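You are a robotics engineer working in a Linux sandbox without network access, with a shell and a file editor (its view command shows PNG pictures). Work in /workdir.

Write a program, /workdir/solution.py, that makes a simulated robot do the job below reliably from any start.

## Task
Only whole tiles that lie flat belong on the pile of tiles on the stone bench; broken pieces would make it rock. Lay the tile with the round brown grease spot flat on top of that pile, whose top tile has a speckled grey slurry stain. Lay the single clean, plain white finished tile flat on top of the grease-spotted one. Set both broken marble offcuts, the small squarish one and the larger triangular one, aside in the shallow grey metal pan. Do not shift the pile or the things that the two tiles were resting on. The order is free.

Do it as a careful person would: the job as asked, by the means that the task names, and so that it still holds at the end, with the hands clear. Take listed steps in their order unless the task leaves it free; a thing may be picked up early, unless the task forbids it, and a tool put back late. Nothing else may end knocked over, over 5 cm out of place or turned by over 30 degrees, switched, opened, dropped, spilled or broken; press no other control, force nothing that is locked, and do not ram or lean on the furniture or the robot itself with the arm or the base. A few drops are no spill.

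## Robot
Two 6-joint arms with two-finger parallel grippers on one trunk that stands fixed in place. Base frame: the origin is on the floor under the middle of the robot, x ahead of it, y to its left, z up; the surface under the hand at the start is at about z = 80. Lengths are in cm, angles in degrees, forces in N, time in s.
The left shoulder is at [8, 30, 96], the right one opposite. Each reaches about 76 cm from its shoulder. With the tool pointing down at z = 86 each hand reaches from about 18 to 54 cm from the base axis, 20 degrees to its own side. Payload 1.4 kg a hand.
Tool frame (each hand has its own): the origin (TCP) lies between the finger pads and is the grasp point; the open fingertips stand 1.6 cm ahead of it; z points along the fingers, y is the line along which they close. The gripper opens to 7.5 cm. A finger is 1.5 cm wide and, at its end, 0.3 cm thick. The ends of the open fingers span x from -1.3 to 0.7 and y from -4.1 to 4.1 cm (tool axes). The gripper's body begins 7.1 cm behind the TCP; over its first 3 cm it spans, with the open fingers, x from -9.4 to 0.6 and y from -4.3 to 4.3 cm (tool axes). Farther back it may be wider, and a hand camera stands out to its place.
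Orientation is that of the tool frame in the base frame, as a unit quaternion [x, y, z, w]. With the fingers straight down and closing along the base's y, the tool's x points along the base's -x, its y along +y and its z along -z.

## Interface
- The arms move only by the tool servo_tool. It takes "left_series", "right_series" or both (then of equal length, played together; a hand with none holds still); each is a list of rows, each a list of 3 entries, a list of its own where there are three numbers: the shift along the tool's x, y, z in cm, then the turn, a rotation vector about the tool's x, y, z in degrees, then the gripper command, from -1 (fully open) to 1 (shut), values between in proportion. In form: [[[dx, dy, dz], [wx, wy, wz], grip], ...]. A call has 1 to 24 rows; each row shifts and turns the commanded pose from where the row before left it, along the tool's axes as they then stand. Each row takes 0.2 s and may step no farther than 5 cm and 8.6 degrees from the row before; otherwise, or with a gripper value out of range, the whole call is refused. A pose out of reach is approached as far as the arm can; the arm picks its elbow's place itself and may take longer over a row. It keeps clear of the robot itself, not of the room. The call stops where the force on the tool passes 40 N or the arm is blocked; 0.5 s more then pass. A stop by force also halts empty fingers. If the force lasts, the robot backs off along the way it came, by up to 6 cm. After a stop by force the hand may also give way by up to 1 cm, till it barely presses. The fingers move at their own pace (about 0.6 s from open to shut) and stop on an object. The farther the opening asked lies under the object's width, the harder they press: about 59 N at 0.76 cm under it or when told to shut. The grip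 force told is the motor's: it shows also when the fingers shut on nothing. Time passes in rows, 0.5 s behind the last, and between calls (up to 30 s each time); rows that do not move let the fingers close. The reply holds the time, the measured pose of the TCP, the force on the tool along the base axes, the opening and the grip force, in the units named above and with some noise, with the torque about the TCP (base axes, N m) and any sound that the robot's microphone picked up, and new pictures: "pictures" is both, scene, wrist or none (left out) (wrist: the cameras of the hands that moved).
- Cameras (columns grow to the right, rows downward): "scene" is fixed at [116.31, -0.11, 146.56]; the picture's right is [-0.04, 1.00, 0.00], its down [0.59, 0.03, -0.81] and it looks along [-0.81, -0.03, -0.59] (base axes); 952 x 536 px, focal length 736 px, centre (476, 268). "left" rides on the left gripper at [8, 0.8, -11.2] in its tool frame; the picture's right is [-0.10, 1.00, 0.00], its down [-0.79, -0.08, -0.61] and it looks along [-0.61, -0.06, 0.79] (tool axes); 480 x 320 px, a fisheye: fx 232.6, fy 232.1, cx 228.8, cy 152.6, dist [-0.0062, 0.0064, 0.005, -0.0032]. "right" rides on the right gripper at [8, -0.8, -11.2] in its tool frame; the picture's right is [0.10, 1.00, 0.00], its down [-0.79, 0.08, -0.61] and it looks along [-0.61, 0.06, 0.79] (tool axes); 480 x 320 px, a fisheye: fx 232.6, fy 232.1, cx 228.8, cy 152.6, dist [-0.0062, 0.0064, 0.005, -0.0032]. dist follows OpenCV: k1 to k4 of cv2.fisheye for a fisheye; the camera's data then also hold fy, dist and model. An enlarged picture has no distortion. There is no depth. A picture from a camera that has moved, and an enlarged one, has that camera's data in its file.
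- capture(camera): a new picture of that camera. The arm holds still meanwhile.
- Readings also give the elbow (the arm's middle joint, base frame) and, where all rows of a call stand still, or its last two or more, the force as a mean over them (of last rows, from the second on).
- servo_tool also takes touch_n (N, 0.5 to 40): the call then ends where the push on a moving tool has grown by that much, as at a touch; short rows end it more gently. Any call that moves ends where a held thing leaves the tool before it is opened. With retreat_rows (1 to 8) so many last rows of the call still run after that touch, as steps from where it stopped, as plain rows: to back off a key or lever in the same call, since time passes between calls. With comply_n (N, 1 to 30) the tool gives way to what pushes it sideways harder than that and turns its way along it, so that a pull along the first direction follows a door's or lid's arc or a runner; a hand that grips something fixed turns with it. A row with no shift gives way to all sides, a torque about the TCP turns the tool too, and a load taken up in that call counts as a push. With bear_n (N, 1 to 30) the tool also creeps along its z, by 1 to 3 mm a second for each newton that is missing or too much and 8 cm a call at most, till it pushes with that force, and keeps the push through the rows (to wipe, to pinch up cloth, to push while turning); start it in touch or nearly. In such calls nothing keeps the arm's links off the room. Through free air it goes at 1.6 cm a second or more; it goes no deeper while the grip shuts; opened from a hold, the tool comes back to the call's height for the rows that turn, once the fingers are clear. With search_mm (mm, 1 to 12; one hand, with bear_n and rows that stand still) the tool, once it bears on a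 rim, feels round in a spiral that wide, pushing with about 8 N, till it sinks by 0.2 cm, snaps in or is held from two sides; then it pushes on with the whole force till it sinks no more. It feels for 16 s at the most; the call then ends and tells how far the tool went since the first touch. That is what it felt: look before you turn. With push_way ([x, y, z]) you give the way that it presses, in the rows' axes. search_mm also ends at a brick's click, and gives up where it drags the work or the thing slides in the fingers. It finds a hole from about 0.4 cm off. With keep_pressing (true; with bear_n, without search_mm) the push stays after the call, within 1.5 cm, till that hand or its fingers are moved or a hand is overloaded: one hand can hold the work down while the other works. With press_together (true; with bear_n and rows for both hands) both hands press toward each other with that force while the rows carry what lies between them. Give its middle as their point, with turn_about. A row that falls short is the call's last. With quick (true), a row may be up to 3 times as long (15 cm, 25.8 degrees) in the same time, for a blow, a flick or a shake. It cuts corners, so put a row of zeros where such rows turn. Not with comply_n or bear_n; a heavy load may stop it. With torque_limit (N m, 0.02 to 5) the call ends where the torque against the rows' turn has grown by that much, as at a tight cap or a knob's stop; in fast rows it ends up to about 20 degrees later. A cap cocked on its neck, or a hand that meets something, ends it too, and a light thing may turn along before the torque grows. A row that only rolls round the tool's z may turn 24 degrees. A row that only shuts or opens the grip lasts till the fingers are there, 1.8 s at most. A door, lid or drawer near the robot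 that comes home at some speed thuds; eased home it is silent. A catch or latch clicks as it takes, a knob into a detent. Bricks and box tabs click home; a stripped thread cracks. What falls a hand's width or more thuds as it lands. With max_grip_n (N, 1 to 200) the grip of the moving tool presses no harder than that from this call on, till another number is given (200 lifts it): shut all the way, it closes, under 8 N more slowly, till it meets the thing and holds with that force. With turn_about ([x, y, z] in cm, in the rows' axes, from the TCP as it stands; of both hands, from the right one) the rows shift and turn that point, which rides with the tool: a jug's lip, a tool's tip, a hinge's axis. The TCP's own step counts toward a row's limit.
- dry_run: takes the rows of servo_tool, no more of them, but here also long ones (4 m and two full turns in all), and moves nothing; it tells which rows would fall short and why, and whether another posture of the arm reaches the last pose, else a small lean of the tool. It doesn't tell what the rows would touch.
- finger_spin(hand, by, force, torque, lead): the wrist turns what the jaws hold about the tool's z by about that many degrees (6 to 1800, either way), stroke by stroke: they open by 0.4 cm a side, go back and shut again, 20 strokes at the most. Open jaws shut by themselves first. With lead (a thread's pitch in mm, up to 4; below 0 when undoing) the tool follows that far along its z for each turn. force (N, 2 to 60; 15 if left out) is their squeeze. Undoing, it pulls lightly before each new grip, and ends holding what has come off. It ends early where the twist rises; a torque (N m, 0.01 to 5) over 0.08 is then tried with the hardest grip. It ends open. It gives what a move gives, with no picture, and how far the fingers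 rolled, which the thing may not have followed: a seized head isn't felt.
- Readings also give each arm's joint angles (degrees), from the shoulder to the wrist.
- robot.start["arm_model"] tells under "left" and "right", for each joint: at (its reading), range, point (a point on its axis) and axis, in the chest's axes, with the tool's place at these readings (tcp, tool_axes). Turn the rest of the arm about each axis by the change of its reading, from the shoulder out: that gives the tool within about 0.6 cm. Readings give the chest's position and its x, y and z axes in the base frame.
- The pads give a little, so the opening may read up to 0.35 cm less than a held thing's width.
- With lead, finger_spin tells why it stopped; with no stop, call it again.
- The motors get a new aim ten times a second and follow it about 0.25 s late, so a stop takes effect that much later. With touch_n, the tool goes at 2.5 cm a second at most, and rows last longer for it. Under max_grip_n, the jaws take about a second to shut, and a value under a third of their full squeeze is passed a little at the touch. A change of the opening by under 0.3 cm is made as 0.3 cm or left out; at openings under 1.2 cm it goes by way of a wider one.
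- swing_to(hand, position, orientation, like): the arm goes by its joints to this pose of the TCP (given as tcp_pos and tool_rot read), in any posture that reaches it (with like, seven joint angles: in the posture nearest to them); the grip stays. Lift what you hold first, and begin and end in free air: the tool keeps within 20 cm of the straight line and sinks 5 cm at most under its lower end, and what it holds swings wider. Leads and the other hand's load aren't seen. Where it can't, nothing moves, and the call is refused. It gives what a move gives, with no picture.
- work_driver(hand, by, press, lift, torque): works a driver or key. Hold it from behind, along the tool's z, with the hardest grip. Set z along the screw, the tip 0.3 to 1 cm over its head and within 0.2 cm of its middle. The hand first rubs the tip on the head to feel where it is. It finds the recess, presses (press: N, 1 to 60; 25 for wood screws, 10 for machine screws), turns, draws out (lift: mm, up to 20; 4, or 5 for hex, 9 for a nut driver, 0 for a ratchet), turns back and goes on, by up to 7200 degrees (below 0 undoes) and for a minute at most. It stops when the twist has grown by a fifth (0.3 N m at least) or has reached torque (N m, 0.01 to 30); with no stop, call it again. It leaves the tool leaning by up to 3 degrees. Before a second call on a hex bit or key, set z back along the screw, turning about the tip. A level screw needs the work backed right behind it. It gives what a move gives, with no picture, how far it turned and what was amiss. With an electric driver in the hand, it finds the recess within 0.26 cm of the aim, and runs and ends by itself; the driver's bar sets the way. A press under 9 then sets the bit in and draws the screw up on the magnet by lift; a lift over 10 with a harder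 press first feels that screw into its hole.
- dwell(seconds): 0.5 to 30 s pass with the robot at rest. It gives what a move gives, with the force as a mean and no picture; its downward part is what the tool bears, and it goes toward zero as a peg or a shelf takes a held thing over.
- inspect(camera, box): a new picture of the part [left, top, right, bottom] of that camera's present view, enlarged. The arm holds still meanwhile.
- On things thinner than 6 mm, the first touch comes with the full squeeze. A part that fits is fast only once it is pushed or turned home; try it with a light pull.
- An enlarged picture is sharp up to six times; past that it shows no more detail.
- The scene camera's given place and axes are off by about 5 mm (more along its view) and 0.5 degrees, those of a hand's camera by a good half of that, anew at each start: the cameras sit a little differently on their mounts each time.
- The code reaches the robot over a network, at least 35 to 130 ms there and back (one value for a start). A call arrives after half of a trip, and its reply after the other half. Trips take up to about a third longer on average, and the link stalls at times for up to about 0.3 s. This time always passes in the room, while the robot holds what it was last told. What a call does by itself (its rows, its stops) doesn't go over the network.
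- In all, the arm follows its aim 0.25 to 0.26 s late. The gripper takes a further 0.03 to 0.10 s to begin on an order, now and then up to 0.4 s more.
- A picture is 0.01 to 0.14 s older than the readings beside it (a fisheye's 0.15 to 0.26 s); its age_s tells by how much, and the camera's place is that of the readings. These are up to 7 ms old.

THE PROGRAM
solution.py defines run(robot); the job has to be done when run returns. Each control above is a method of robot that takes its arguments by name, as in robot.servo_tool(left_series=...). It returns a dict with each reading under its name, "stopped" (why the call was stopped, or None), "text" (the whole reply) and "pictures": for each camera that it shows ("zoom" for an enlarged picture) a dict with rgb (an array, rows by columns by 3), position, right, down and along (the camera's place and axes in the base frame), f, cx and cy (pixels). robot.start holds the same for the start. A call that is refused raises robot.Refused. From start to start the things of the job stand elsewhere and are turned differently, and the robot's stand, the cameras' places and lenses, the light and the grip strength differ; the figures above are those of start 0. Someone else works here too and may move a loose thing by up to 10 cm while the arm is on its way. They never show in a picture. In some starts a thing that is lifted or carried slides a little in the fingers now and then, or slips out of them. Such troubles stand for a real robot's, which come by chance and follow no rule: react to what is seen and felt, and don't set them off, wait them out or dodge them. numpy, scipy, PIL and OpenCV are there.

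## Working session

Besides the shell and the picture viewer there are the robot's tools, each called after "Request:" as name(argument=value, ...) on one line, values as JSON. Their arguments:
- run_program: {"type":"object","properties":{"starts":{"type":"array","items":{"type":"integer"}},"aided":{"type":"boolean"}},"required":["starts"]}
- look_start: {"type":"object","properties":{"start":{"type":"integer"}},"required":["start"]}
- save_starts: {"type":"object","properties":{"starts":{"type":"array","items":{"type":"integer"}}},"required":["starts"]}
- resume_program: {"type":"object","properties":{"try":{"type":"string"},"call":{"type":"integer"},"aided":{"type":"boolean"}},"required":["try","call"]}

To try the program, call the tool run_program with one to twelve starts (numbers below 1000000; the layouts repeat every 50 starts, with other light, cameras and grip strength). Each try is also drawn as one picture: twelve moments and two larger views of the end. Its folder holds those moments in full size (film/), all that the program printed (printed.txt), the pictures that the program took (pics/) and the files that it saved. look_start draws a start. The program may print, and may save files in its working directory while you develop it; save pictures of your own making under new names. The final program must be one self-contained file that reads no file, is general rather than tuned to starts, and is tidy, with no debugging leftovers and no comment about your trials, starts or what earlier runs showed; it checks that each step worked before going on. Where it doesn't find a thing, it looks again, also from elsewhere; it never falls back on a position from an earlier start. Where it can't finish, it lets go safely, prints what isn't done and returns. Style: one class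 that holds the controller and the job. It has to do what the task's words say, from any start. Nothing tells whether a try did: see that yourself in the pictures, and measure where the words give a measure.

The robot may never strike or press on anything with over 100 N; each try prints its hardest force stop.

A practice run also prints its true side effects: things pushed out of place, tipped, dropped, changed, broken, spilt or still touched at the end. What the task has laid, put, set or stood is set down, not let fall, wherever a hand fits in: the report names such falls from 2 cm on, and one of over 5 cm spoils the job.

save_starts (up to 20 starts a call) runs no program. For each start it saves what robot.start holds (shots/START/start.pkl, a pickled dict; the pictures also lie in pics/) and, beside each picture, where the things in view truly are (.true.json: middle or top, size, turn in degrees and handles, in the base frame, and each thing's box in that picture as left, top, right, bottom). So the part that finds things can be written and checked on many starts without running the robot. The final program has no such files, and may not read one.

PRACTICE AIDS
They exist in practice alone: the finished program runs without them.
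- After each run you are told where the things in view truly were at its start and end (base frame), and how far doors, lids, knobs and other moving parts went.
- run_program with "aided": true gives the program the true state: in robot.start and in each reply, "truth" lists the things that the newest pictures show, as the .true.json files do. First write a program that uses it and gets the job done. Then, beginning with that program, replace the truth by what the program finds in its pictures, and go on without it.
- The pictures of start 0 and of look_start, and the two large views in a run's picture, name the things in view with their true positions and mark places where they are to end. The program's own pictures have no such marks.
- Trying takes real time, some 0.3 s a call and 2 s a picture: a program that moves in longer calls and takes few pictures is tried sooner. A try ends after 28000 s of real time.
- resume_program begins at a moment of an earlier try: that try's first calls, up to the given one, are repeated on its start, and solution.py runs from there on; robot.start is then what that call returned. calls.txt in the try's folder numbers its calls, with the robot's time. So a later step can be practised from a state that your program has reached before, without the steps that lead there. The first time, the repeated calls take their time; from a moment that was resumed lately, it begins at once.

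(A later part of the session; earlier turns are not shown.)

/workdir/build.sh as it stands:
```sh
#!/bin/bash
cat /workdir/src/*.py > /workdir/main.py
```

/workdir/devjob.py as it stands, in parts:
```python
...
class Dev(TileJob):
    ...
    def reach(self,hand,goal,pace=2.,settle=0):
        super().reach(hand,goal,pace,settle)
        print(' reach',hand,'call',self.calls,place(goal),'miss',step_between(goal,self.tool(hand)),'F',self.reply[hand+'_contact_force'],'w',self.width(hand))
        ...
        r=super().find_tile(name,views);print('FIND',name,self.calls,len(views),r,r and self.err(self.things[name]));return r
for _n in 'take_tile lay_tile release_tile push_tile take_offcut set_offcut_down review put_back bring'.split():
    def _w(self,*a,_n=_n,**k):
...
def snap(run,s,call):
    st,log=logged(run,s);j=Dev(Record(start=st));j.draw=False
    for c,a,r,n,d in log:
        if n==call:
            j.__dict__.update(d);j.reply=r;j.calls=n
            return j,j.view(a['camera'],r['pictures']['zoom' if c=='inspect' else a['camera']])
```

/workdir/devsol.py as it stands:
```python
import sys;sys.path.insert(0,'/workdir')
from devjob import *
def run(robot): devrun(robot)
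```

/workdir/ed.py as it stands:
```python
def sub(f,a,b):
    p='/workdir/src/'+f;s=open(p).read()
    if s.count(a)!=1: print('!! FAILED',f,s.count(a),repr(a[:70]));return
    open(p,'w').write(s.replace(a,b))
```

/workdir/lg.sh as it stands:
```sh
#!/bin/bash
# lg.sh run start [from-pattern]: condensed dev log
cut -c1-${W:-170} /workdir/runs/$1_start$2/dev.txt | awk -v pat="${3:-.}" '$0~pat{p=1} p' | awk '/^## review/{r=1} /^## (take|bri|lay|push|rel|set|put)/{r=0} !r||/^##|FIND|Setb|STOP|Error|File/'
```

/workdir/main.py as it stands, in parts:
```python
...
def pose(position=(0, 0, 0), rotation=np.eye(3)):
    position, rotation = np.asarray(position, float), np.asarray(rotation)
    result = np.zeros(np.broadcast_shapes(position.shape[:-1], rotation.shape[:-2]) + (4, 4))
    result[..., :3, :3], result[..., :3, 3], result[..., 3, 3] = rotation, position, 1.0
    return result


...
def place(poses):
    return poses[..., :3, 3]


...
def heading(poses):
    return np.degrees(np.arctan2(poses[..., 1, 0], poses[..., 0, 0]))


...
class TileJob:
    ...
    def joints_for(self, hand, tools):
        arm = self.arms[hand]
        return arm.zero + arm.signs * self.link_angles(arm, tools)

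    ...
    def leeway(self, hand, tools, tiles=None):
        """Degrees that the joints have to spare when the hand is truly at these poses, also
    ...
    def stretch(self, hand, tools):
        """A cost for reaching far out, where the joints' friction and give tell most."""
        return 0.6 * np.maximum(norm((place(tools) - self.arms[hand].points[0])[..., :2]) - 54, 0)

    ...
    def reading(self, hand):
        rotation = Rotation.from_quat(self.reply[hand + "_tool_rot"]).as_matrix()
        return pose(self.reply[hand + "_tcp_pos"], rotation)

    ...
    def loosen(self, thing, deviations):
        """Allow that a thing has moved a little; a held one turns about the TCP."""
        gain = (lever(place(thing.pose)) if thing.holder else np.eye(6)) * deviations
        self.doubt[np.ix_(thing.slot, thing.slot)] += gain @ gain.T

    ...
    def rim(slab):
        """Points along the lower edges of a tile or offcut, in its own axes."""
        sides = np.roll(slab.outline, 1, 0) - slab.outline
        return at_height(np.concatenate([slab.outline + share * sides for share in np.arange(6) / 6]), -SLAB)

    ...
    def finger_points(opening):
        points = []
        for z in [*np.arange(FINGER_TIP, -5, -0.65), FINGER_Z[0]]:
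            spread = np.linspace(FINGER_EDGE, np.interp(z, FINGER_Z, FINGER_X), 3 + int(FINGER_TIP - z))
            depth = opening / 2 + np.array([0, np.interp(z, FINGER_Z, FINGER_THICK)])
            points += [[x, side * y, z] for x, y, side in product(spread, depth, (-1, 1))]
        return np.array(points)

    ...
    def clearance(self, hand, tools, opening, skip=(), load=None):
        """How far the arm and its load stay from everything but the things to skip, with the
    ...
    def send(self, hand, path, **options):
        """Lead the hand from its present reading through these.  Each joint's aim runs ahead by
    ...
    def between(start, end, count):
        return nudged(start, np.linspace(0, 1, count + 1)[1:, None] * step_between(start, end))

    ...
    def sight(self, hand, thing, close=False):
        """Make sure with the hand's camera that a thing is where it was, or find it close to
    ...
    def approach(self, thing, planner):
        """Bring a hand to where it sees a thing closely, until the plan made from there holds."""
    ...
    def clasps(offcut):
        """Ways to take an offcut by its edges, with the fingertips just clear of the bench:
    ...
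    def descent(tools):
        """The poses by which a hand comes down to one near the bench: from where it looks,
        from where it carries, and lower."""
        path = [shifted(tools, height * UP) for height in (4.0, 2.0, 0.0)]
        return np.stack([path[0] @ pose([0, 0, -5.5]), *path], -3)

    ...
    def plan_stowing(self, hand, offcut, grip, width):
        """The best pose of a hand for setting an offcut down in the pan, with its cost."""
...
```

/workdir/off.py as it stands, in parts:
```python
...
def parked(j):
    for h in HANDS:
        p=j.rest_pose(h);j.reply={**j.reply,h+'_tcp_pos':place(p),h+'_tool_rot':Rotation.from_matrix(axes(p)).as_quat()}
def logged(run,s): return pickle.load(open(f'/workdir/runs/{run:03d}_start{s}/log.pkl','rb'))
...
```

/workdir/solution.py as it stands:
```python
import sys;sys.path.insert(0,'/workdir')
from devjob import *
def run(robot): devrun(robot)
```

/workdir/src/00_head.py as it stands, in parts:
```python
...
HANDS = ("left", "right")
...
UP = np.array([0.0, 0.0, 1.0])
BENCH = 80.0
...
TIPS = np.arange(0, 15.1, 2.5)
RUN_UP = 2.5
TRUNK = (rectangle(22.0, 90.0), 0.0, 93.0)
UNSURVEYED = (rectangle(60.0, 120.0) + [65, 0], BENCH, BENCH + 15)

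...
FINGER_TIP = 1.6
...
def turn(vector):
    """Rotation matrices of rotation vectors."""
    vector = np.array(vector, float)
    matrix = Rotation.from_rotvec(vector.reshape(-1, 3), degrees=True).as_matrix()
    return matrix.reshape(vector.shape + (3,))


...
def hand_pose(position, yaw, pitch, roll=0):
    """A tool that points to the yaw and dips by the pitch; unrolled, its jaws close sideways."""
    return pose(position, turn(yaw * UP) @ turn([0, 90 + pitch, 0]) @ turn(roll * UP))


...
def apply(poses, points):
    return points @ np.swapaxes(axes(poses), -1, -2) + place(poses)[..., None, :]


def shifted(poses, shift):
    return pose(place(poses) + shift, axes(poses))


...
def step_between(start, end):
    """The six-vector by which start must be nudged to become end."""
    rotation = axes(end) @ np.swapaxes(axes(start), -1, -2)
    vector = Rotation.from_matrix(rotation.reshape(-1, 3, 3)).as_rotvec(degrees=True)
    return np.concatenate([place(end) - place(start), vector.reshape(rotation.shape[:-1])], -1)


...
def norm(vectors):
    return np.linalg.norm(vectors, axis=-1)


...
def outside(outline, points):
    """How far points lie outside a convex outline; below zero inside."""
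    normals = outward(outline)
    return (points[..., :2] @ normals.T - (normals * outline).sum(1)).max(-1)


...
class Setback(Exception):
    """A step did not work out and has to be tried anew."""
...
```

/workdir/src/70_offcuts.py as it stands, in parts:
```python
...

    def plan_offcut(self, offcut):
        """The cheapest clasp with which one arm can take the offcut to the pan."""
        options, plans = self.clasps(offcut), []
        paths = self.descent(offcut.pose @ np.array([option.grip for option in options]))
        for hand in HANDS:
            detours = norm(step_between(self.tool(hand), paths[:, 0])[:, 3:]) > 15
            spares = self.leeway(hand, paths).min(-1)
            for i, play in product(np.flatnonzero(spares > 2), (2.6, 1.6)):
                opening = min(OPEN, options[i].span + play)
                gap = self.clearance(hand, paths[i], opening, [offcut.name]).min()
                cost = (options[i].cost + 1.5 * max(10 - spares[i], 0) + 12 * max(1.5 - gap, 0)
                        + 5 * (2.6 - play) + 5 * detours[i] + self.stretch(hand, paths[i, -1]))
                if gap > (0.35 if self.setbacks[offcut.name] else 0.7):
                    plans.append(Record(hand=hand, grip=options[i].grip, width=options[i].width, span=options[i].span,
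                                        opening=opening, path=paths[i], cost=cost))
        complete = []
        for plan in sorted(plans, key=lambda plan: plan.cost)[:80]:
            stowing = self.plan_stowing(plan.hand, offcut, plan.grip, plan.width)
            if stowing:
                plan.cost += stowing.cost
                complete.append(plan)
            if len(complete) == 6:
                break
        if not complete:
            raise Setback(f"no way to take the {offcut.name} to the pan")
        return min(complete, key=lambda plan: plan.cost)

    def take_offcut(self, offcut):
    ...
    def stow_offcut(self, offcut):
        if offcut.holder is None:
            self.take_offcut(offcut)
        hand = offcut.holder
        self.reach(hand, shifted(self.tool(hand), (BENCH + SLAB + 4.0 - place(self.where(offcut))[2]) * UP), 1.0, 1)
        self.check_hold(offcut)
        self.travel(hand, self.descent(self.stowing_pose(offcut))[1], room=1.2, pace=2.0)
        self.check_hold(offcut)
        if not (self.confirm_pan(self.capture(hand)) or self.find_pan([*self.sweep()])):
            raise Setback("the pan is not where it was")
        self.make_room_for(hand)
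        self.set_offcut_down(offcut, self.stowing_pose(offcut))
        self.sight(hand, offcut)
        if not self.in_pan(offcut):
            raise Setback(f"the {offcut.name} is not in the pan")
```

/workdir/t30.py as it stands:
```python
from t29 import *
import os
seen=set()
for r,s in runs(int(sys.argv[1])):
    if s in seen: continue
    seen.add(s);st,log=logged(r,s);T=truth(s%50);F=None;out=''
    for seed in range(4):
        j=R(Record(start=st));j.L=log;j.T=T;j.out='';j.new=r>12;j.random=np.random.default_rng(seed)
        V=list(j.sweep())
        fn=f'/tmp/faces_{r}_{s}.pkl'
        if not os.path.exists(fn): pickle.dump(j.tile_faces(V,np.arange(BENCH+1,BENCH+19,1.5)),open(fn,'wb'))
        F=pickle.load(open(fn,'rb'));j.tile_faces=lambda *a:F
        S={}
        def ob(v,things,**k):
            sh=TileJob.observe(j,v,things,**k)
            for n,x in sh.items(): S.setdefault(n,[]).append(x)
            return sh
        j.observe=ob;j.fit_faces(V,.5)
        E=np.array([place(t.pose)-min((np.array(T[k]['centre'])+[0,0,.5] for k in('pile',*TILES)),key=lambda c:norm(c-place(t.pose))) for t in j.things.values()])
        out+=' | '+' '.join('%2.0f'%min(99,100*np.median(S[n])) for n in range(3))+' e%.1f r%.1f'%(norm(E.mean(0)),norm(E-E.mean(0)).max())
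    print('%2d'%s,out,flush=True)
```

```bash
cd /workdir; ./build.sh; cp devsol.py solution.py; PR=1 timeout 560 python t30.py 14
```

```text
10  | 99 84 83 e1.5 r0.3 | 99 95 91 e1.3 r0.1 | 99 85 83 e1.5 r0.3 | 99 84 83 e1.5 r0.3
12  | 98 99 98 e0.7 r0.1 | 98 99 99 e0.7 r0.1 | 98 99 98 e0.7 r0.1 | 98 99 98 e0.7 r0.1
18  | 99 99 96 e0.6 r0.2 | 99 99 97 e0.6 r0.2 | 99 99 96 e0.6 r0.2 | 99 99 96 e0.6 r0.2
39  | 84 99 90 e0.6 r0.2 | 84 99 91 e0.6 r0.2 | 84 99 91 e0.6 r0.2 | 83 99 91 e0.6 r0.2
56  | 99 97 99 e0.9 r0.2 | 98 97 99 e0.9 r0.2 | 98 97 99 e0.9 r0.2 | 99 99 99 e0.9 r0.2
61  | 95 99 81 e0.3 r0.1 | 95 99 81 e0.3 r0.1 | 95 99 82 e0.3 r0.1 | 96 99 81 e0.3 r0.1
63  | 99 99 99 e0.7 r0.1 | 99 99 99 e0.7 r0.1 | 99 99 99 e0.7 r0.1 | 99 99 99 e0.7 r0.1
64  | 99 99 99 e0.0 r0.2 | 99 99 99 e0.0 r0.2 | 99 99 99 e0.0 r0.2 | 99 99 99 e0.0 r0.2
66  | 99 94 99 e0.8 r0.3 | 99 95 99 e0.8 r0.3 | 99 94 99 e0.8 r0.3 | 99 94 99 e0.8 r0.3
 7  | 84 96 99 e0.2 r0.1 | 84 96 99 e0.1 r0.1 | 83 96 99 e0.2 r0.1 | 85 96 99 e0.2 r0.1
```

Request:
run_program(starts=[18], aided=true)

```text
start 18: the program ran to its end; ended at 869 s after 715 calls; force stops 0; side effects: none; picture: runs/015_start18/film.png
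truly, at the start (base frame, cm): grease-spotted tile middle [58.5, -20.2, 87.5], turned 90.0 degrees; slurry-stained tile middle [59.0, 0.0, 90.5], turned 90.0 degrees; finished tile middle [56.4, 22.5, 93.0], turned 90.0 degrees; marble offcut middle [51.5, 10.2, 80.5], turned 69.0 degrees; settling pan middle [41.0, -11.1, 81.1], turned -10.0 degrees; marble offcut middle [44.2, -38.4, 80.5], turned -177.0 degrees; drying rack middle [59.0, -25.0, 83.5], turned 90.0 degrees; spare polishing wheel middle [56.5, 22.9, 86.2], turned 90.0 degrees; raw tile middle [59.0, 0.0, 88.5], turned 90.0 degrees; raw tile middle [59.0, 0.0, 89.5], turned 90.0 degrees; raw tile middle [59.0, 0.0, 87.5], turned 90.0 degrees; raw tile middle [59.0, 0.0, 84.5], turned 90.0 degrees; raw tile middle [59.0, 0.0, 83.5], turned 90.0 degrees; raw tile middle [59.0, 0.0, 82.5], turned 90.0 degrees; raw tile middle [59.0, 0.0, 81.5], turned 90.0 degrees; raw tile middle [59.0, 0.0, 80.5], turned 90.0 degrees
truly, at the end (base frame, cm): grease-spotted tile middle [59.0, 0.1, 91.4], turned 91.0 degrees; slurry-stained tile middle [59.2, 0.0, 90.4], turned 90.0 degrees; finished tile middle [58.9, 0.1, 92.4], turned 90.0 degrees; marble offcut middle [58.5, 12.9, 80.5], turned 70.0 degrees; settling pan middle [41.0, -11.1, 81.1], turned -10.0 degrees; marble offcut middle [40.9, -11.2, 80.9], turned -106.0 degrees; spare polishing wheel middle [56.5, 22.9, 86.3], turned 90.0 degrees; drying rack middle [59.0, -25.0, 83.5], turned 90.0 degrees
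truly, parts that move: bench scale tare button slides from 0 (shut) to 2 (open) mm: -0 at the start, -0 to -0 on the way, -0 at the end; green belt button slides from 0 (shut) to 5 (open) mm: -0 at the start, -0 to -0 on the way, -0 at the end
Setback: no way to take the small offcut to the pan
Setback: the small offcut is not where it was
Setback: no way to take the small offcut to the pan
Setback: no way to take the small offcut to the pan
Setback: no way to take the small offcut to the pan
Setback: no way to take the small offcut to the pan
Setback: no way to take the small offcut to the pan
Setback: no way to take the small offcut to the pan
Setback: no way to take the small offcut to the pan
Setback: no way to take the small offcut to the pan
Setback: no way to take the small offcut to the pan
Setback: no way to take the small offcut to the pan
Setback: no way to take the small offcut to the pan
Setback: no way to take the small offcut to the pan
Setback: no way to take the small offcut to the pan
Setback: no way to take the small offcut to the pan
Setback: no way to take the small offcut to the pan
Setback: no way to take the small offcut to the pan
Setback: no way to take the small offcut to the pan
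Setback: no way to take the small offcut to the pan
Setback: no way to take the small offcut to the pan
Not done: small offcut
END calls 715 t=868 cpu 169
```

```bash
cd /workdir; W=200 ./lg.sh 015 18 | grep -v "^ obs\|^ reach" | head -70; cat t32.py
```

```text
FIND pan 30 7 True [0.25 0.35 0.  ]/1.0
FIND triangular offcut 30 7 True [1.4 0.2 0. ]/-3.0
FIND small offcut 30 7 True [1.1 0.  0. ]/-3.0
## bring 32 t=28 ['triangular offcut']
## take_offcut 32 t=28 ['triangular offcut']
 grip right call 52 0.0 -> 4.8 57.3 moved [-0.07 -0.03 -0.07 -0.23 -0.11 -0.02] F [1.5, -1.1, 1.2]
FIND confirm pan 59 True [ 0.25 -0.05  0.  ]/-0.5
## set_offcut_down 59 t=73 ['triangular offcut']
 grip right call 67 6.199999999999999 -> 6.18 0.0 moved [ 0.22  0.14  0.16  0.17 -0.44  0.12] F [-0.3, -0.4, 0.8]
## bring 72 t=86 ['small offcut']
## take_offcut 72 t=86 ['small offcut']
Setback: no way to take the small offcut to the pan
## review 73 t=88 []
FIND pan 98 7 True [0.  0.1 0. ]/1.0
## bring 98 t=116 ['grease-spotted tile']
## take_tile 98 t=116 ['grease-spotted tile']
 grip right call 115 0.0 -> 0.99 49.7 moved [ 0.04  0.01 -0.18  0.01  0.11  0.12] F [-1.8, -0.9, 0.9]
 bear right call 116 1.0 moved [ 0.21  0.12  0.19  0.17 -0.3   0.08] F [-2.1, -1.4, -3.7] 50.1
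## lay_tile 116 t=148 ['grease-spotted tile']
## release_tile 131 t=161 ['grease-spotted tile', np.float64(91.70619732726813), np.float64(0.0)]
 bear right call 132 0.0 moved [-0.03  0.04 -0.06  0.   -0.21  0.03] F [0.5, 2.1, 0.3] 49.3
 grip right call 133 1.6 -> 1.58 0.2 moved [-0.05 -0.08 -0.11 -0.16  0.18 -0.06] F [0.9, 2.0, 0.5]
 grip right call 135 2.258486469314468 -> 2.29 0.0 moved [ 0.04 -0.05  0.04 -0.01 -0.22 -0.01] F [-0.1, 0.3, -1.0]
 grip right call 137 3.187975707547833 -> 3.19 0.0 moved [-0.   -0.02 -0.04 -0.22  0.13 -0.11] F [1.1, 0.9, -2.2]
 grip right call 139 4.5 -> 4.49 0.1 moved [-0.02  0.04  0.12 -0.12 -0.1  -0.  ] F [-0.6, -1.8, 1.0]
## push_tile 146 t=176 ['grease-spotted tile']
## bring 161 t=193 ['finished tile']
## take_tile 161 t=193 ['finished tile']
 grip left call 179 0.0 -> 0.99 49.3 moved [ 0.11  0.02  0.09 -0.28 -0.52 -0.15] F [-2.1, 0.9, 0.2]
 bear left call 180 1.0 moved [ 0.27 -0.12 -0.06  0.04  0.08  0.03] F [-3.0, 1.7, -3.6] 49.6
## lay_tile 180 t=229 ['finished tile']
## release_tile 197 t=245 ['finished tile', np.float64(92.71308344999514), np.float64(0.0)]
 bear left call 198 0.0 moved [-0.07 -0.05 -0.07  0.15  0.06 -0.28] F [1.2, -2.7, -0.6] 49.3
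 grip left call 199 1.6 -> 1.58 0.1 moved [-0.02  0.03 -0.1  -0.12  0.12 -0.01] F [2.2, -1.5, 0.9]
 grip left call 201 2.258486469314468 -> 2.29 0.0 moved [ 0.01 -0.01 -0.    0.    0.   -0.  ] F [-1.6, 2.9, 1.9]
 grip left call 203 3.187975707547833 -> 3.19 0.1 moved [ 0.06 -0.04 -0.01  0.11  0.12  0.  ] F [-0.2, 0.2, 0.4]
 grip left call 205 4.5 -> 4.49 0.0 moved [ 0.01 -0.   -0.    0.11  0.12  0.  ] F [0.6, -2.5, -2.4]
## push_tile 212 t=260 ['finished tile']
## bring 226 t=276 ['small offcut']
## take_offcut 226 t=276 ['small offcut']
Setback: the small offcut is not where it was
 grip left call 234 7.5 -> 7.37 0.2 moved [-0.    0.   -0.01 -0.   -0.    0.  ] F [-3.7, 1.5, 1.0]
## review 235 t=291 []
FIND pan 258 7 True [0.  0.1 0. ]/1.0
FIND small offcut 258 7 True [ 0.9 -0.1  0. ]/-4.0
## bring 258 t=315 ['small offcut']
## take_offcut 258 t=315 ['small offcut']
Setback: no way to take the small offcut to the pan
## review 259 t=322 []
FIND pan 282 7 True [0.  0.1 0. ]/1.0
## bring 282 t=345 ['small offcut']
## take_offcut 282 t=345 ['small offcut']
Setback: no way to take the small offcut to the pan
## review 283 t=349 []
FIND pan 306 7 True [0.25 0.1  0.  ]/1.0
## bring 306 t=373 ['small offcut']
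## take_offcut 306 t=373 ['small offcut']
Setback: no way to take the small offcut to the pan
## review 307 t=378 []
FIND pan 330 7 True [0.25 0.1  0.  ]/1.0
## bring 330 t=401 ['small offcut']
## take_offcut 330 t=401 ['small offcut']
Setback: no way to take the small offcut to the pan
## review 331 t=406 []
FIND pan 354 7 True [0.  0.1 0. ]/1.0
## bring 354 t=430 ['small offcut']
## take_offcut 354 t=430 ['small offcut']
Setback: no way to take the small offcut to the pan
## review 355 t=435 []
FIND pan 378 7 True [0.  0.1 0. ]/1.0
from off import *
n='small offcut'
for s in map(int,sys.argv[1].split(',')):
  T=truth(s);P=np.array(T['pile']['centre'][:2]);print('pile',P)
  for off in eval(sys.argv[2]):
    out=''
    for yaw in range(0,180,30):
      r=' --- '
      for gone in (0,1):
        j=job(s);inject(j,T);parked(j);j.setbacks[n]=gone
        if gone:
            del j.things['finished tile'];del j.things['grease-spotted tile'];j.things['pile'].pose[2,3]+=2;j.things['pile'].height+=2
            j.things['pile'].pose[0,3]-=.4
        t=j.add_thing(n,'offcut',OFFCUTS[n],1.,pose([*(P+off),81],turn(yaw*UP)),[.1]*6,.05)
        t0=time.time()
        try: p=j.plan_offcut(t);r=' %s%2.0f%s'%(p.hand[0],p.cost,'*' if gone else ' ');break
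        except Setback: pass
      out+=r
    print(off,out,'%.1fs'%(time.time()-t0),flush=True)
```

View /workdir/runs/015_start18/film.png

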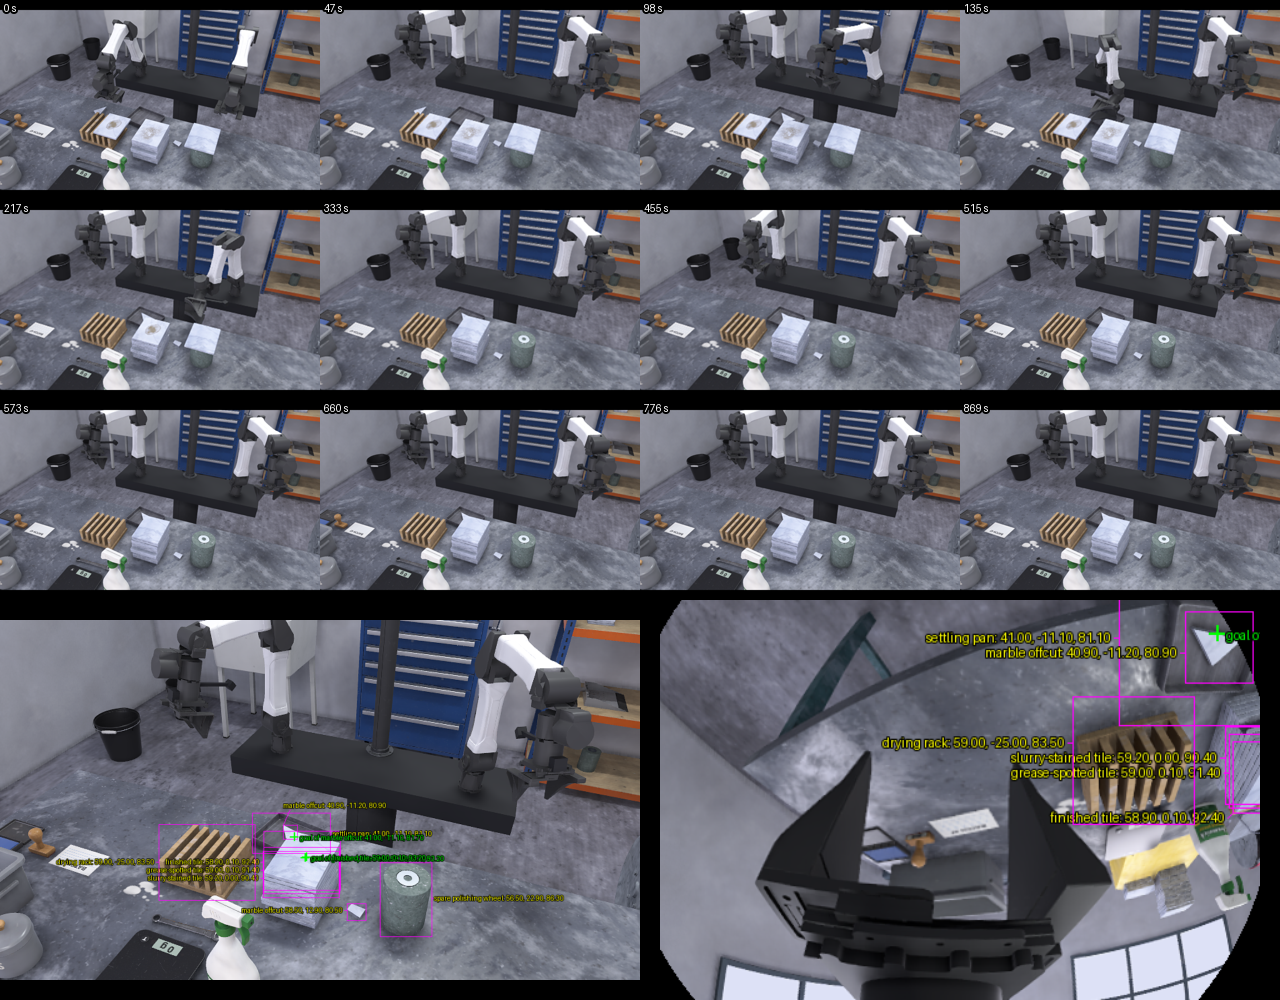

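```bash
cd /workdir; cat > t33.py <<'E'
from devjob import *
st,log=logged(15,18)
for call in (30,282):
    j,v=snap(15,18,[e[3] for e in log if e[3]<=call][-1]);parked(j)
    print({n:(place(t.pose).round(1),round(heading(t.pose))) for n,t in j.things.items()})
    o=j.things['small offcut'] if 'small offcut' in j.things else None
    if o is None: continue
    opts=j.clasps(o);paths=j.descent(o.pose@np.array([x.grip for x in opts]));R=[]
    for h in HANDS:
        sp=j.leeway(h,paths).min(-1)
        for i in np.flatnonzero(sp>2):
            op=min(OPEN,opts[i].span+1.6);g=j.clearance(h,paths[i],op,[o.name])
            R.append((g.min(),h,sp[i].round(),g.round(1),round(opts[i].cost),paths[i,-1,:3,2].round(2),paths[i,-1,:3,0].round(2)))
    print(len(opts),len(R))
    for r in sorted(R,key=lambda r:-r[0])[:8]: print(r[1:], bool(j.plan_stowing(r[1],o,opts[0].grip,3)))
print(j.arms['left'].limits)
E
timeout 300 python t33.py
```

```text
{0: (array([ 59. , -20.4,  87.6]), 0), 1: (array([59.5, -0.1, 90.6]), 0), 2: (array([56.8, 22.6, 93.2]), 0)}
{'grease-spotted tile support': (array([ 59.5, -25.6,  86.8]), 0), 'grease-spotted tile': (array([59.4,  0. , 91.7]), 1), 'finished tile support': (array([56.8, 22.8, 92.1]), 0), 'finished tile': (array([59.3,  0. , 92.7]), 0), 'pile': (array([59.5, -0.2, 90.7]), 0), 'pan': (array([ 41. , -11. ,  82.2]), 81), 'triangular offcut': (array([ 40.6, -11. ,  81.2]), -106), 'small offcut': (array([58.9, 12.8, 81. ]), 69)}
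720 118
('left', np.float64(49.0), array([0.5, 0.2, 0.1, 0.1]), 20, array([ 0.73,  0.11, -0.67]), array([-0.66, -0.1 , -0.74])) False
('left', np.float64(41.0), array([1. , 0.1, 0.1, 0.1]), 18, array([ 0.59,  0.09, -0.8 ]), array([-0.79, -0.12, -0.6 ])) False
('left', np.float64(27.0), array([1.6, 0.1, 0.1, 0.1]), 17, array([ 0.49,  0.08, -0.87]), array([-0.86, -0.13, -0.5 ])) False
('left', np.float64(51.0), array([0.5, 0.2, 0.1, 0.1]), 19, array([ 0.69,  0.11, -0.72]), array([-0.71, -0.11, -0.69])) False
('left', np.float64(26.0), array([1.3, 0.1, 0.1, 0.1]), 17, array([ 0.49,  0.09, -0.87]), array([-0.85, -0.16, -0.5 ])) False
('left', np.float64(50.0), array([0.3, 0.2, 0.1, 0.1]), 19, array([ 0.68,  0.13, -0.72]), array([-0.71, -0.13, -0.69])) False
('left', np.float64(41.0), array([0.7, 0.2, 0.1, 0.1]), 18, array([ 0.59,  0.11, -0.8 ]), array([-0.78, -0.15, -0.6 ])) False
('left', np.float64(47.0), array([0.4, 0.3, 0.1, 0.1]), 20, array([ 0.73,  0.14, -0.67]), array([-0.66, -0.12, -0.74])) False
[[-148.  173.]
 [ -88.  118.]
 [   2.  175.]
 [ -88.   88.]
 [   2.  178.]
 [-118.  118.]]
```

```bash
cd /workdir; cat ed.py; cp -r src src_bak3; cat > e1.py <<'E'
from ed import sub
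f='src/70_offcuts.py'
sub(f,'''    def plan_offcut(self, offcut):
        """The cheapest clasp with which one arm can take the offcut to the pan."""
''','''    def clasp_plans(self, offcut):
        """The cheapest clasps with which one arm can take the offcut to the pan."""
''')
sub(f,'''                if gap > (0.35 if self.setbacks[offcut.name] else 0.7):''','''                if gap > 0.6:''')
sub(f,'''        if not complete:
            raise Setback(f"no way to take the {offcut.name} to the pan")
        return min(complete, key=lambda plan: plan.cost)
''','''        return complete

    def plan_offcut(self, offcut):
        plans = self.clasp_plans(offcut)
        if not plans:
            raise Setback(f"no way to take the {offcut.name} to the pan")
        return min(plans, key=lambda plan: plan.cost)

    def drags(self, offcut):
        """Straight slides of an offcut over the bench that lead into the open, the best first."""
        shifts = np.array([length * turn(yaw * UP)[:, 0] for length, yaw in product((5, 8, 11, 14), range(0, 360, 15))])
        start, solids = place(offcut.pose), self.solids([offcut.name])
        swept = apply(offcut.pose, self.rim(offcut)) + (np.linspace(0, 1, 8)[:, None, None] * shifts)[..., None, :]
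        gaps = np.min([outside(outline, swept).min(-1) for outline, _, _ in solids], 0)
        crowding = sum(np.maximum(3 + min(top - BENCH, 5) - outside(outline, swept[-1]).min(-1), 0)
                       for outline, _, top in solids)
        costs = 4 * crowding + 0.5 * norm(shifts) + 0.5 * norm(np.abs(start + shifts)[:, :2] - [40, 15])
        usable = (gaps.min(0) > np.minimum(gaps[0] - 0.1, 1.0)) & ((start + shifts)[:, 0] > 34)
        return [Record(shift=shifts[i], cost=costs[i]) for i in np.flatnonzero(usable)[np.argsort(costs[usable])]]

    def plan_drag(self, offcut):
        """A hand and its way for sliding an offcut into the open with shut fingers on its top."""
        angles = np.array(list(product(range(-90, 91, 15), (45, 55, 65, 80), range(-180, 180, 15))))
        tools = np.array([hand_pose([0, 0, 0], *row) for row in angles])
        fingers = self.finger_points(0.0)
        lowest = fingers[apply(tools, fingers)[..., 2].argmin(-1)]
        tools = (shifted(tools, place(offcut.pose)) @ pose(-lowest))[lowest[:, 2] > FINGER_TIP - 0.1]
        drags, plans = self.drags(offcut)[:12], []
        for hand in HANDS:
            paths = self.descent(tools)
            paths = paths[self.leeway(hand, paths).min(-1) > 8]
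            gaps = np.array([self.clearance(hand, path, 0.0, [offcut.name]).min() for path in paths])
            for i, drag in product(np.argsort(-gaps)[:30], drags):
                way = self.between(paths[i, -1], shifted(paths[i, -1], drag.shift), 5)
                way = np.concatenate([way, self.descent(way[-1])])
                gap = min(gaps[i], self.clearance(hand, way, 0.0, [offcut.name]).min())
                if gap > 0.5 and self.leeway(hand, way).min() > 4:
                    detour = norm(step_between(self.tool(hand), paths[i, 0])[3:]) > 15
                    plans.append(Record(hand=hand, path=paths[i], shift=drag.shift, opening=0.0,
                                        cost=drag.cost + 12 * max(1.5 - gap, 0) + 5 * detour
                                        + self.stretch(hand, paths[i, -1])))
        if not plans:
            raise Setback(f"no way to slide the {offcut.name} into the open")
        return min(plans, key=lambda plan: plan.cost)

    def drag_offcut(self, offcut):
        plan = self.approach(offcut, self.plan_drag)
        hand, grip = plan.hand, np.linalg.inv(offcut.pose) @ plan.path[-1]
        for stage in (1, 2):
            self.reach(hand, self.descent(offcut.pose @ grip)[stage], pace=1.0, settle=2)
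            self.sight(hand, offcut, close=True)
        self.reach(hand, offcut.pose @ grip, pace=0.5, settle=1)
        here = self.reading(hand)
        down = shifted(here, -PRESS * UP)
        self.send(hand, np.concatenate([self.between(here, down, 3), self.between(down, shifted(down, plan.shift), 16)]))
        offcut.pose = shifted(offcut.pose, (place(self.reading(hand)) - place(here)) * [1, 1, 0])
        self.loosen(offcut, [1, 1, 0, 0, 0, 12])
        for tool in self.descent(self.tool(hand))[1::-1]:
            self.reach(hand, tool, pace=1.2, settle=1)
        self.sight(hand, offcut)
''')
sub(f,'''        if offcut.holder is None:
            self.take_offcut(offcut)
''','''        if offcut.holder is None:
            if self.setbacks[offcut.name] and not self.clasp_plans(offcut):
                self.drag_offcut(offcut)
            self.take_offcut(offcut)
''')
sub('src/00_head.py','RUN_UP = 2.5\n','RUN_UP = 2.5\nPRESS = 0.9\n')
E
python e1.py; ./build.sh; sed -i "s/'take_tile lay_tile/'drag_offcut take_tile lay_tile/" devjob.py
cat > t34.py <<'E'
from devjob import *
st,log=logged(15,18)
j,v=snap(15,18,[e[3] for e in log if e[3]<=282][-1]);parked(j)
o=j.things['small offcut']
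print([(d.shift.round(1),round(d.cost)) for d in j.drags(o)[:12]])
t=time.time();p=j.plan_drag(o);print(time.time()-t,p.hand,p.shift,p.cost,p.path[-1],j.clearance(p.hand,p.path,0.,[o.name]),j.joints_for(p.hand,p.path[-1]))
E
timeout 300 python t34.py
```

```text
def sub(f,a,b):
    p='/workdir/src/'+f;s=open(p).read()
    if s.count(a)!=1: print('!! FAILED',f,s.count(a),repr(a[:70]));return
    open(p,'w').write(s.replace(a,b))Traceback (most recent call last):
  File "/workdir/e1.py", line 3, in <module>
    sub(f,'''    def plan_offcut(self, offcut):
    ~~~^^^^^^^^^^^^^^^^^^^^^^^^^^^^^^^^^^^^^^^^
            """The cheapest clasp with which one arm can take the offcut to the pan."""
            ^^^^^^^^^^^^^^^^^^^^^^^^^^^^^^^^^^^^^^^^^^^^^^^^^^^^^^^^^^^^^^^^^^^^^^^^^^^
    ''','''    def clasp_plans(self, offcut):
    ^^^^^^^^^^^^^^^^^^^^^^^^^^^^^^^^^^^^^^^^^
            """The cheapest clasps with which one arm can take the offcut to the pan."""
            ^^^^^^^^^^^^^^^^^^^^^^^^^^^^^^^^^^^^^^^^^^^^^^^^^^^^^^^^^^^^^^^^^^^^^^^^^^^^
    ''')
    ^^^^
  File "/workdir/ed.py", line 2, in sub
    p='/workdir/src/'+f;s=open(p).read()
                          ~~~~^^^
FileNotFoundError: [Errno 2] No such file or directory: '/workdir/src/src/70_offcuts.py'
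Traceback (most recent call last):
  File "/workdir/t34.py", line 5, in <module>
    print([(d.shift.round(1),round(d.cost)) for d in j.drags(o)[:12]])
                                                     ^^^^^^^
AttributeError: 'Dev' object has no attribute 'drags'. Did you mean: 'draw'?
```

```bash
cd /workdir; sed -i "s#'src/#'#g" e1.py; python e1.py; ./build.sh; timeout 300 python t34.py
```

```text
[(array([-13.5,   3.6,   0. ]), 18), (array([12.1,  7. ,  0. ]), 23), (array([13.5,  3.6,  0. ]), 23), (array([10.6,  2.8,  0. ]), 26), (array([9.5, 5.5, 0. ]), 28), (array([-10.6,   2.8,   0. ]), 30), (array([9.9, 9.9, 0. ]), 31), (array([6.9, 4. , 0. ]), 33), (array([-14.,   0.,   0.]), 33), (array([7.8, 7.8, 0. ]), 36), (array([5.7, 5.7, 0. ]), 40), (array([3.5, 3.5, 0. ]), 40)]Traceback (most recent call last):
  File "/workdir/t34.py", line 6, in <module>
    t=time.time();p=j.plan_drag(o);print(time.time()-t,p.hand,p.shift,p.cost,p.path[-1],j.clearance(p.hand,p.path,0.,[o.name]),j.joints_for(p.hand,p.path[-1]))
                    ~~~~~~~~~~~^^^
  File "/workdir/main.py", line 1513, in plan_drag
    raise Setback(f"no way to slide the {offcut.name} into the open")
main.Setback: no way to slide the small offcut into the open
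```

```bash
cd /workdir; cat > t35.py <<'E'
from devjob import *
st,log=logged(15,18)
j,v=snap(15,18,[e[3] for e in log if e[3]<=282][-1]);parked(j);self=j
offcut=o=j.things['small offcut']
angles = np.array(list(product(range(-90, 91, 15), (45, 55, 65, 80), range(-180, 180, 15))))
tools = np.array([hand_pose([0, 0, 0], *row) for row in angles])
fingers = self.finger_points(0.0)
lowest = fingers[apply(tools, fingers)[..., 2].argmin(-1)]
ok=lowest[:, 2] > FINGER_TIP - 0.1
tools = (shifted(tools, place(offcut.pose)) @ pose(-lowest))[ok];angles=angles[ok]
print(len(tools))
for hand in HANDS:
    paths = self.descent(tools);k=self.leeway(hand, paths).min(-1) > 8
    paths = paths[k];A=angles[k]
    G=np.array([self.clearance(hand, path, 0.0, [offcut.name]) for path in paths]);print(hand,len(G))
    for i in np.argsort(-G.min(1))[:12]: print(A[i],G[i], self.clearance(hand,self.between(paths[i,-1],shifted(paths[i,-1],[-14,0,0]),5),0.,[o.name]))
E
timeout 300 python t35.py
```

```text
1157
left 294
[15 55  0] [3.49 0.88 0.8  0.49] [0.47 0.93 1.64 2.1  2.45]
[15 55 15] [3.33 0.77 0.6  0.45] [0.47 0.49 0.51 0.53 2.45]
[15 45  0] [2.32 0.43 0.48 0.57] [0.57 0.94 1.56 2.23 2.45]
[ 0 45  0] [3.44 1.23 0.59 0.25] [0.72 1.79 1.93 2.45 2.45]
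[ 0 65  0] [4.33 1.07 0.28 0.24] [0.17 0.36 0.89 1.92 2.01]
[ 0 55  0] [4.37 0.98 0.31 0.23] [0.32 1.03 1.92 2.14 2.45]
[ 0 45 15] [3.17 1.2  0.82 0.07] [0.08 0.1  0.86 2.3  2.45]
[ 0 55 15] [4.25 1.09 0.48 0.06] [0.08 0.09 0.11 1.48 2.45]
[30 55  0] [ 2.43  0.1  -0.02  0.11] [0.12 0.12 0.91 1.94 2.45]
[15 45 15] [ 2.14  0.35  0.11 -0.06] [-0.04 -0.03 -0.01  2.26  2.45]
[ 0 65 15] [ 4.11  1.32  0.28 -0.06] [-0.04 -0.02 -0.01  0.01  1.71]
[30 55 15] [ 2.32 -0.21 -0.21 -0.09] [-0.08  0.06  0.55  0.84  1.83]
right 20
[  30   45 -120] [ 0.43 -0.39 -0.39 -1.39] [-1.28 -1.28  0.42  1.49  1.49]
[ 30  45 -90] [ 1.87 -0.22 -2.22 -2.36] [-2.36 -0.3   2.45  2.45  2.45]
[ 60  45 -90] [-0.8  -1.92 -2.22 -2.36] [-2.36 -2.36 -2.36 -0.46  2.34]
[ 45  45 -90] [-0.08 -0.31 -2.22 -2.36] [-2.36 -2.36 -0.35  2.45  2.45]
[  30   45 -105] [ 0.58  0.09 -0.71 -2.67] [-2.67 -1.92  0.88  2.45  2.45]
[  45   45 -105] [-0.41 -1.58 -1.58 -2.67] [-2.67 -2.67 -1.85  0.95  2.45]
[15 45 60] [ 0.67 -1.96 -2.23 -3.6 ] [-3.01 -2.09 -0.48  1.65  2.45]
[ 45  45 -75] [ 0.25 -1.61 -2.62 -3.62] [-3.62 -2.04  0.76  2.45  2.45]
[ 75  45 -75] [-0.56 -2.47 -3.11 -3.62] [-3.62 -3.62 -3.62 -2.72  0.08]
[ 60  45 -75] [-0.39 -1.61 -2.62 -3.62] [-3.62 -3.62 -2.43  0.37  2.45]
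[30 45 60] [ 0.11 -2.01 -2.68 -3.97] [-3.97 -2.98 -1.69  0.68  2.45]
[15 45 75] [-0.35 -2.14 -3.35 -4.18] [-2.99 -1.78  0.11  2.45  2.45]
```

```bash
cd /workdir; cat > e2.py <<'E'
from ed import sub
import re
f='src/70_offcuts.py';s=open(f).read()
a=s.index('    def drags(self');b=s.index('    def drag_offcut')
s=s[:a]+'''    def drags(self, offcut):
        """Straight slides of an offcut over the bench that lead into the open, the best first."""
        shifts = np.array([length * turn(yaw * UP)[:, 0]
                           for length, yaw in product((5, 9, 13, 17), range(90, 271, 10))])
        ends, solids = place(offcut.pose) + shifts, self.solids([offcut.name])
        swept = apply(offcut.pose, self.rim(offcut)) + (np.linspace(0, 1, 9)[:, None, None] * shifts)[..., None, :]
        gaps = np.array([outside(outline, swept).min(-1) for outline, _, _ in solids])
        crowding = np.maximum([3 + min(top - BENCH, 5) for _, _, top in solids] - gaps[:, -1].T, 0).sum(1)
        costs = 4 * crowding + 0.5 * norm(shifts) + 0.5 * norm(np.abs(ends[:, :2]) - [40, 15])
        usable = (gaps.min((0, 1)) > np.minimum(gaps[:, 0].min() - 0.1, 1.0)) & (ends[:, 0] > 34)
        return [Record(shift=shifts[i], cost=costs[i]) for i in np.flatnonzero(usable)[np.argsort(costs[usable])]]

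    def plan_drag(self, offcut):
        """A hand and its way for sliding an offcut into the open with shut fingertips on its top."""
        angles = np.array(list(product(range(-90, 91, 5), (42, 48, 55, 65, 80), range(-180, 180, 8))))
        tools, fingers = hand_pose(place(offcut.pose), *angles.T), self.finger_points(0.0)
        lowest = fingers[(tools[:, 2, :3] @ fingers.T).argmin(1)]
        tools = (tools @ pose(-lowest))[lowest[:, 2] > FINGER_TIP - 0.1]
        drags, plans = self.drags(offcut)[:15], []
        for hand in HANDS:
            touches = tools[self.leeway(hand, tools) > 8]
            gaps = [gap for first in range(0, len(touches), 200)
                    for gap in self.clearance(hand, touches[first:first + 200], 0.0, [offcut.name])]
            for touch, drag in product(touches[np.argsort(gaps)[-25:]], drags):
                path, end = self.descent(touch), shifted(touch, drag.shift)
                way = np.concatenate([path, self.between(touch, end, 8), self.descent(end)])
                gap = self.clearance(hand, way, 0.0, [offcut.name]).min()
                if gap > 0.1 and self.leeway(hand, way).min() > 3:
                    detour = norm(step_between(self.tool(hand), path[0])[3:]) > 15
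                    cost = drag.cost + 25 * max(1.5 - gap, 0) + 5 * detour + self.stretch(hand, touch)
                    plans.append(Record(hand=hand, path=path, shift=drag.shift, opening=0.0, cost=cost))
        if not plans:
            raise Setback(f"no way to slide the {offcut.name} into the open")
        return min(plans, key=lambda plan: plan.cost)

'''+s[b:]
open(f,'w').write(s)
sub('00_head.py','''    return pose(position, turn(yaw * UP) @ turn([0, 90 + pitch, 0]) @ turn(roll * UP))
''','''    yaw, pitch, roll = (np.array(angle)[..., None] for angle in (yaw, pitch, roll))
    return pose(position, turn(yaw * UP) @ turn((90 + pitch) * [0, 1, 0]) @ turn(roll * UP))
''')
E
python e2.py; ./build.sh; timeout 300 python t34.py
```

```text
[(array([-16.7,   3. ,   0. ]), 10), (array([-17.,   0.,   0.]), 10), (array([-16. ,   5.8,   0. ]), 13), (array([-16.7,  -3. ,   0. ]), 14), (array([-16. ,  -5.8,   0. ]), 24), (array([-12.2,   4.4,   0. ]), 25), (array([-12.8,   2.3,   0. ]), 28), (array([-8.5,  3.1,  0. ]), 34), (array([-13.,   0.,   0.]), 43), (array([-4.3,  2.5,  0. ]), 46), (array([-8.9,  1.6,  0. ]), 46), (array([-4.7,  1.7,  0. ]), 51)]
6.52397894859314 left [-16.74   2.95   0.  ] 29.16178206328691 [[-0.67 -0.13  0.73 58.08]
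 [-0.05  0.99  0.13 12.89]
 [-0.74  0.05 -0.67 82.49]
 [ 0.    0.    0.    1.  ]] [2.45 1.04 1.13 0.94] [ 23.96  43.46  90.9    2.99 114.52  20.25]
```

```bash
cd /workdir; cat > e3.py <<'E'
f='src/70_offcuts.py';s=open(f).read()
a=s.index('        self.reach(hand, offcut.pose @ grip, pace=0.5, settle=1)\n        here');b=s.index('        self.loosen(offcut, [1, 1, 0, 0, 0, 12])')
s=s[:a]+'''        self.reach(hand, shifted(offcut.pose @ grip, -PRESS * UP), pace=0.5)
        here = self.tool(hand)
        self.reach(hand, shifted(here, plan.shift), pace=0.6)
        offcut.pose = shifted(offcut.pose, (place(self.tool(hand)) - place(here)) * [1, 1, 0])
'''+s[b:]
open(f,'w').write(s)
E
python e3.py; ./build.sh; sed -n '/def drag_offcut/,/def take_offcut/p' main.py
```

```text
    def drag_offcut(self, offcut):
        plan = self.approach(offcut, self.plan_drag)
        hand, grip = plan.hand, np.linalg.inv(offcut.pose) @ plan.path[-1]
        for stage in (1, 2):
            self.reach(hand, self.descent(offcut.pose @ grip)[stage], pace=1.0, settle=2)
            self.sight(hand, offcut, close=True)
        self.reach(hand, shifted(offcut.pose @ grip, -PRESS * UP), pace=0.5)
        here = self.tool(hand)
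        self.reach(hand, shifted(here, plan.shift), pace=0.6)
        offcut.pose = shifted(offcut.pose, (place(self.tool(hand)) - place(here)) * [1, 1, 0])
        self.loosen(offcut, [1, 1, 0, 0, 0, 12])
        for tool in self.descent(self.tool(hand))[1::-1]:
            self.reach(hand, tool, pace=1.2, settle=1)
        self.sight(hand, offcut)

    def take_offcut(self, offcut):
```

Request:
run_program(starts=[18], aided=true)

```text
start 18: the program ran to its end; ended at 1637 s after 1077 calls; force stops 0; side effects: none; picture: runs/016_start18/film.png
truly, at the start (base frame, cm): grease-spotted tile middle [58.5, -20.2, 87.5], turned 90.0 degrees; slurry-stained tile middle [59.0, 0.0, 90.5], turned 90.0 degrees; finished tile middle [56.4, 22.5, 93.0], turned 90.0 degrees; marble offcut middle [51.5, 10.2, 80.5], turned 69.0 degrees; settling pan middle [41.0, -11.1, 81.1], turned -10.0 degrees; marble offcut middle [44.2, -38.4, 80.5], turned -177.0 degrees; drying rack middle [59.0, -25.0, 83.5], turned 90.0 degrees; spare polishing wheel middle [56.5, 22.9, 86.2], turned 90.0 degrees; raw tile middle [59.0, 0.0, 88.5], turned 90.0 degrees; raw tile middle [59.0, 0.0, 89.5], turned 90.0 degrees; raw tile middle [59.0, 0.0, 87.5], turned 90.0 degrees; raw tile middle [59.0, 0.0, 84.5], turned 90.0 degrees; raw tile middle [59.0, 0.0, 83.5], turned 90.0 degrees; raw tile middle [59.0, 0.0, 82.5], turned 90.0 degrees; raw tile middle [59.0, 0.0, 81.5], turned 90.0 degrees; raw tile middle [59.0, 0.0, 80.5], turned 90.0 degrees
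truly, at the end (base frame, cm): grease-spotted tile middle [58.9, 0.3, 91.4], turned 92.0 degrees; slurry-stained tile middle [59.2, 0.0, 90.4], turned 90.0 degrees; finished tile middle [58.8, 0.5, 92.4], turned 91.0 degrees; marble offcut middle [60.6, 11.1, 80.5], turned 68.0 degrees; settling pan middle [41.0, -11.1, 81.1], turned -10.0 degrees; marble offcut middle [41.0, -11.4, 80.9], turned -106.0 degrees; spare polishing wheel middle [56.5, 22.9, 86.3], turned 90.0 degrees; drying rack middle [59.0, -25.0, 83.5], turned 90.0 degrees
truly, parts that move: green belt button slides from 0 (shut) to 5 (open) mm: -0 at the start, -0 to -0 on the way, -0 at the end; bench scale tare button slides from 0 (shut) to 2 (open) mm: -0 at the start, -0 to -0 on the way, -0 at the end
Setback: the triangular offcut or its place was not found
Setback: no way to take the small offcut to the pan
Setback: no way to set the small offcut down in the pan
Setback: the small offcut is not where it was
Setback: the small offcut is not where it was
Setback: the small offcut is not where it was
Setback: the small offcut is not where it was
Setback: the small offcut is not where it was
Setback: the small offcut is not where it was
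Setback: the small offcut is not where it was
Setback: the small offcut is not where it was
Setback: the small offcut is not where it was
Setback: the small offcut is not where it was
Setback: the small offcut is not where it was
Setback: the small offcut is not where it was
Setback: the small offcut is not where it was
Setback: the small offcut is not where it was
Setback: the small offcut is not where it was
Setback: the small offcut is not where it was
Setback: the small offcut is not where it was
Setback: the small offcut is not where it was
Not done: small offcut
END calls 1077 t=1637 cpu 503
```

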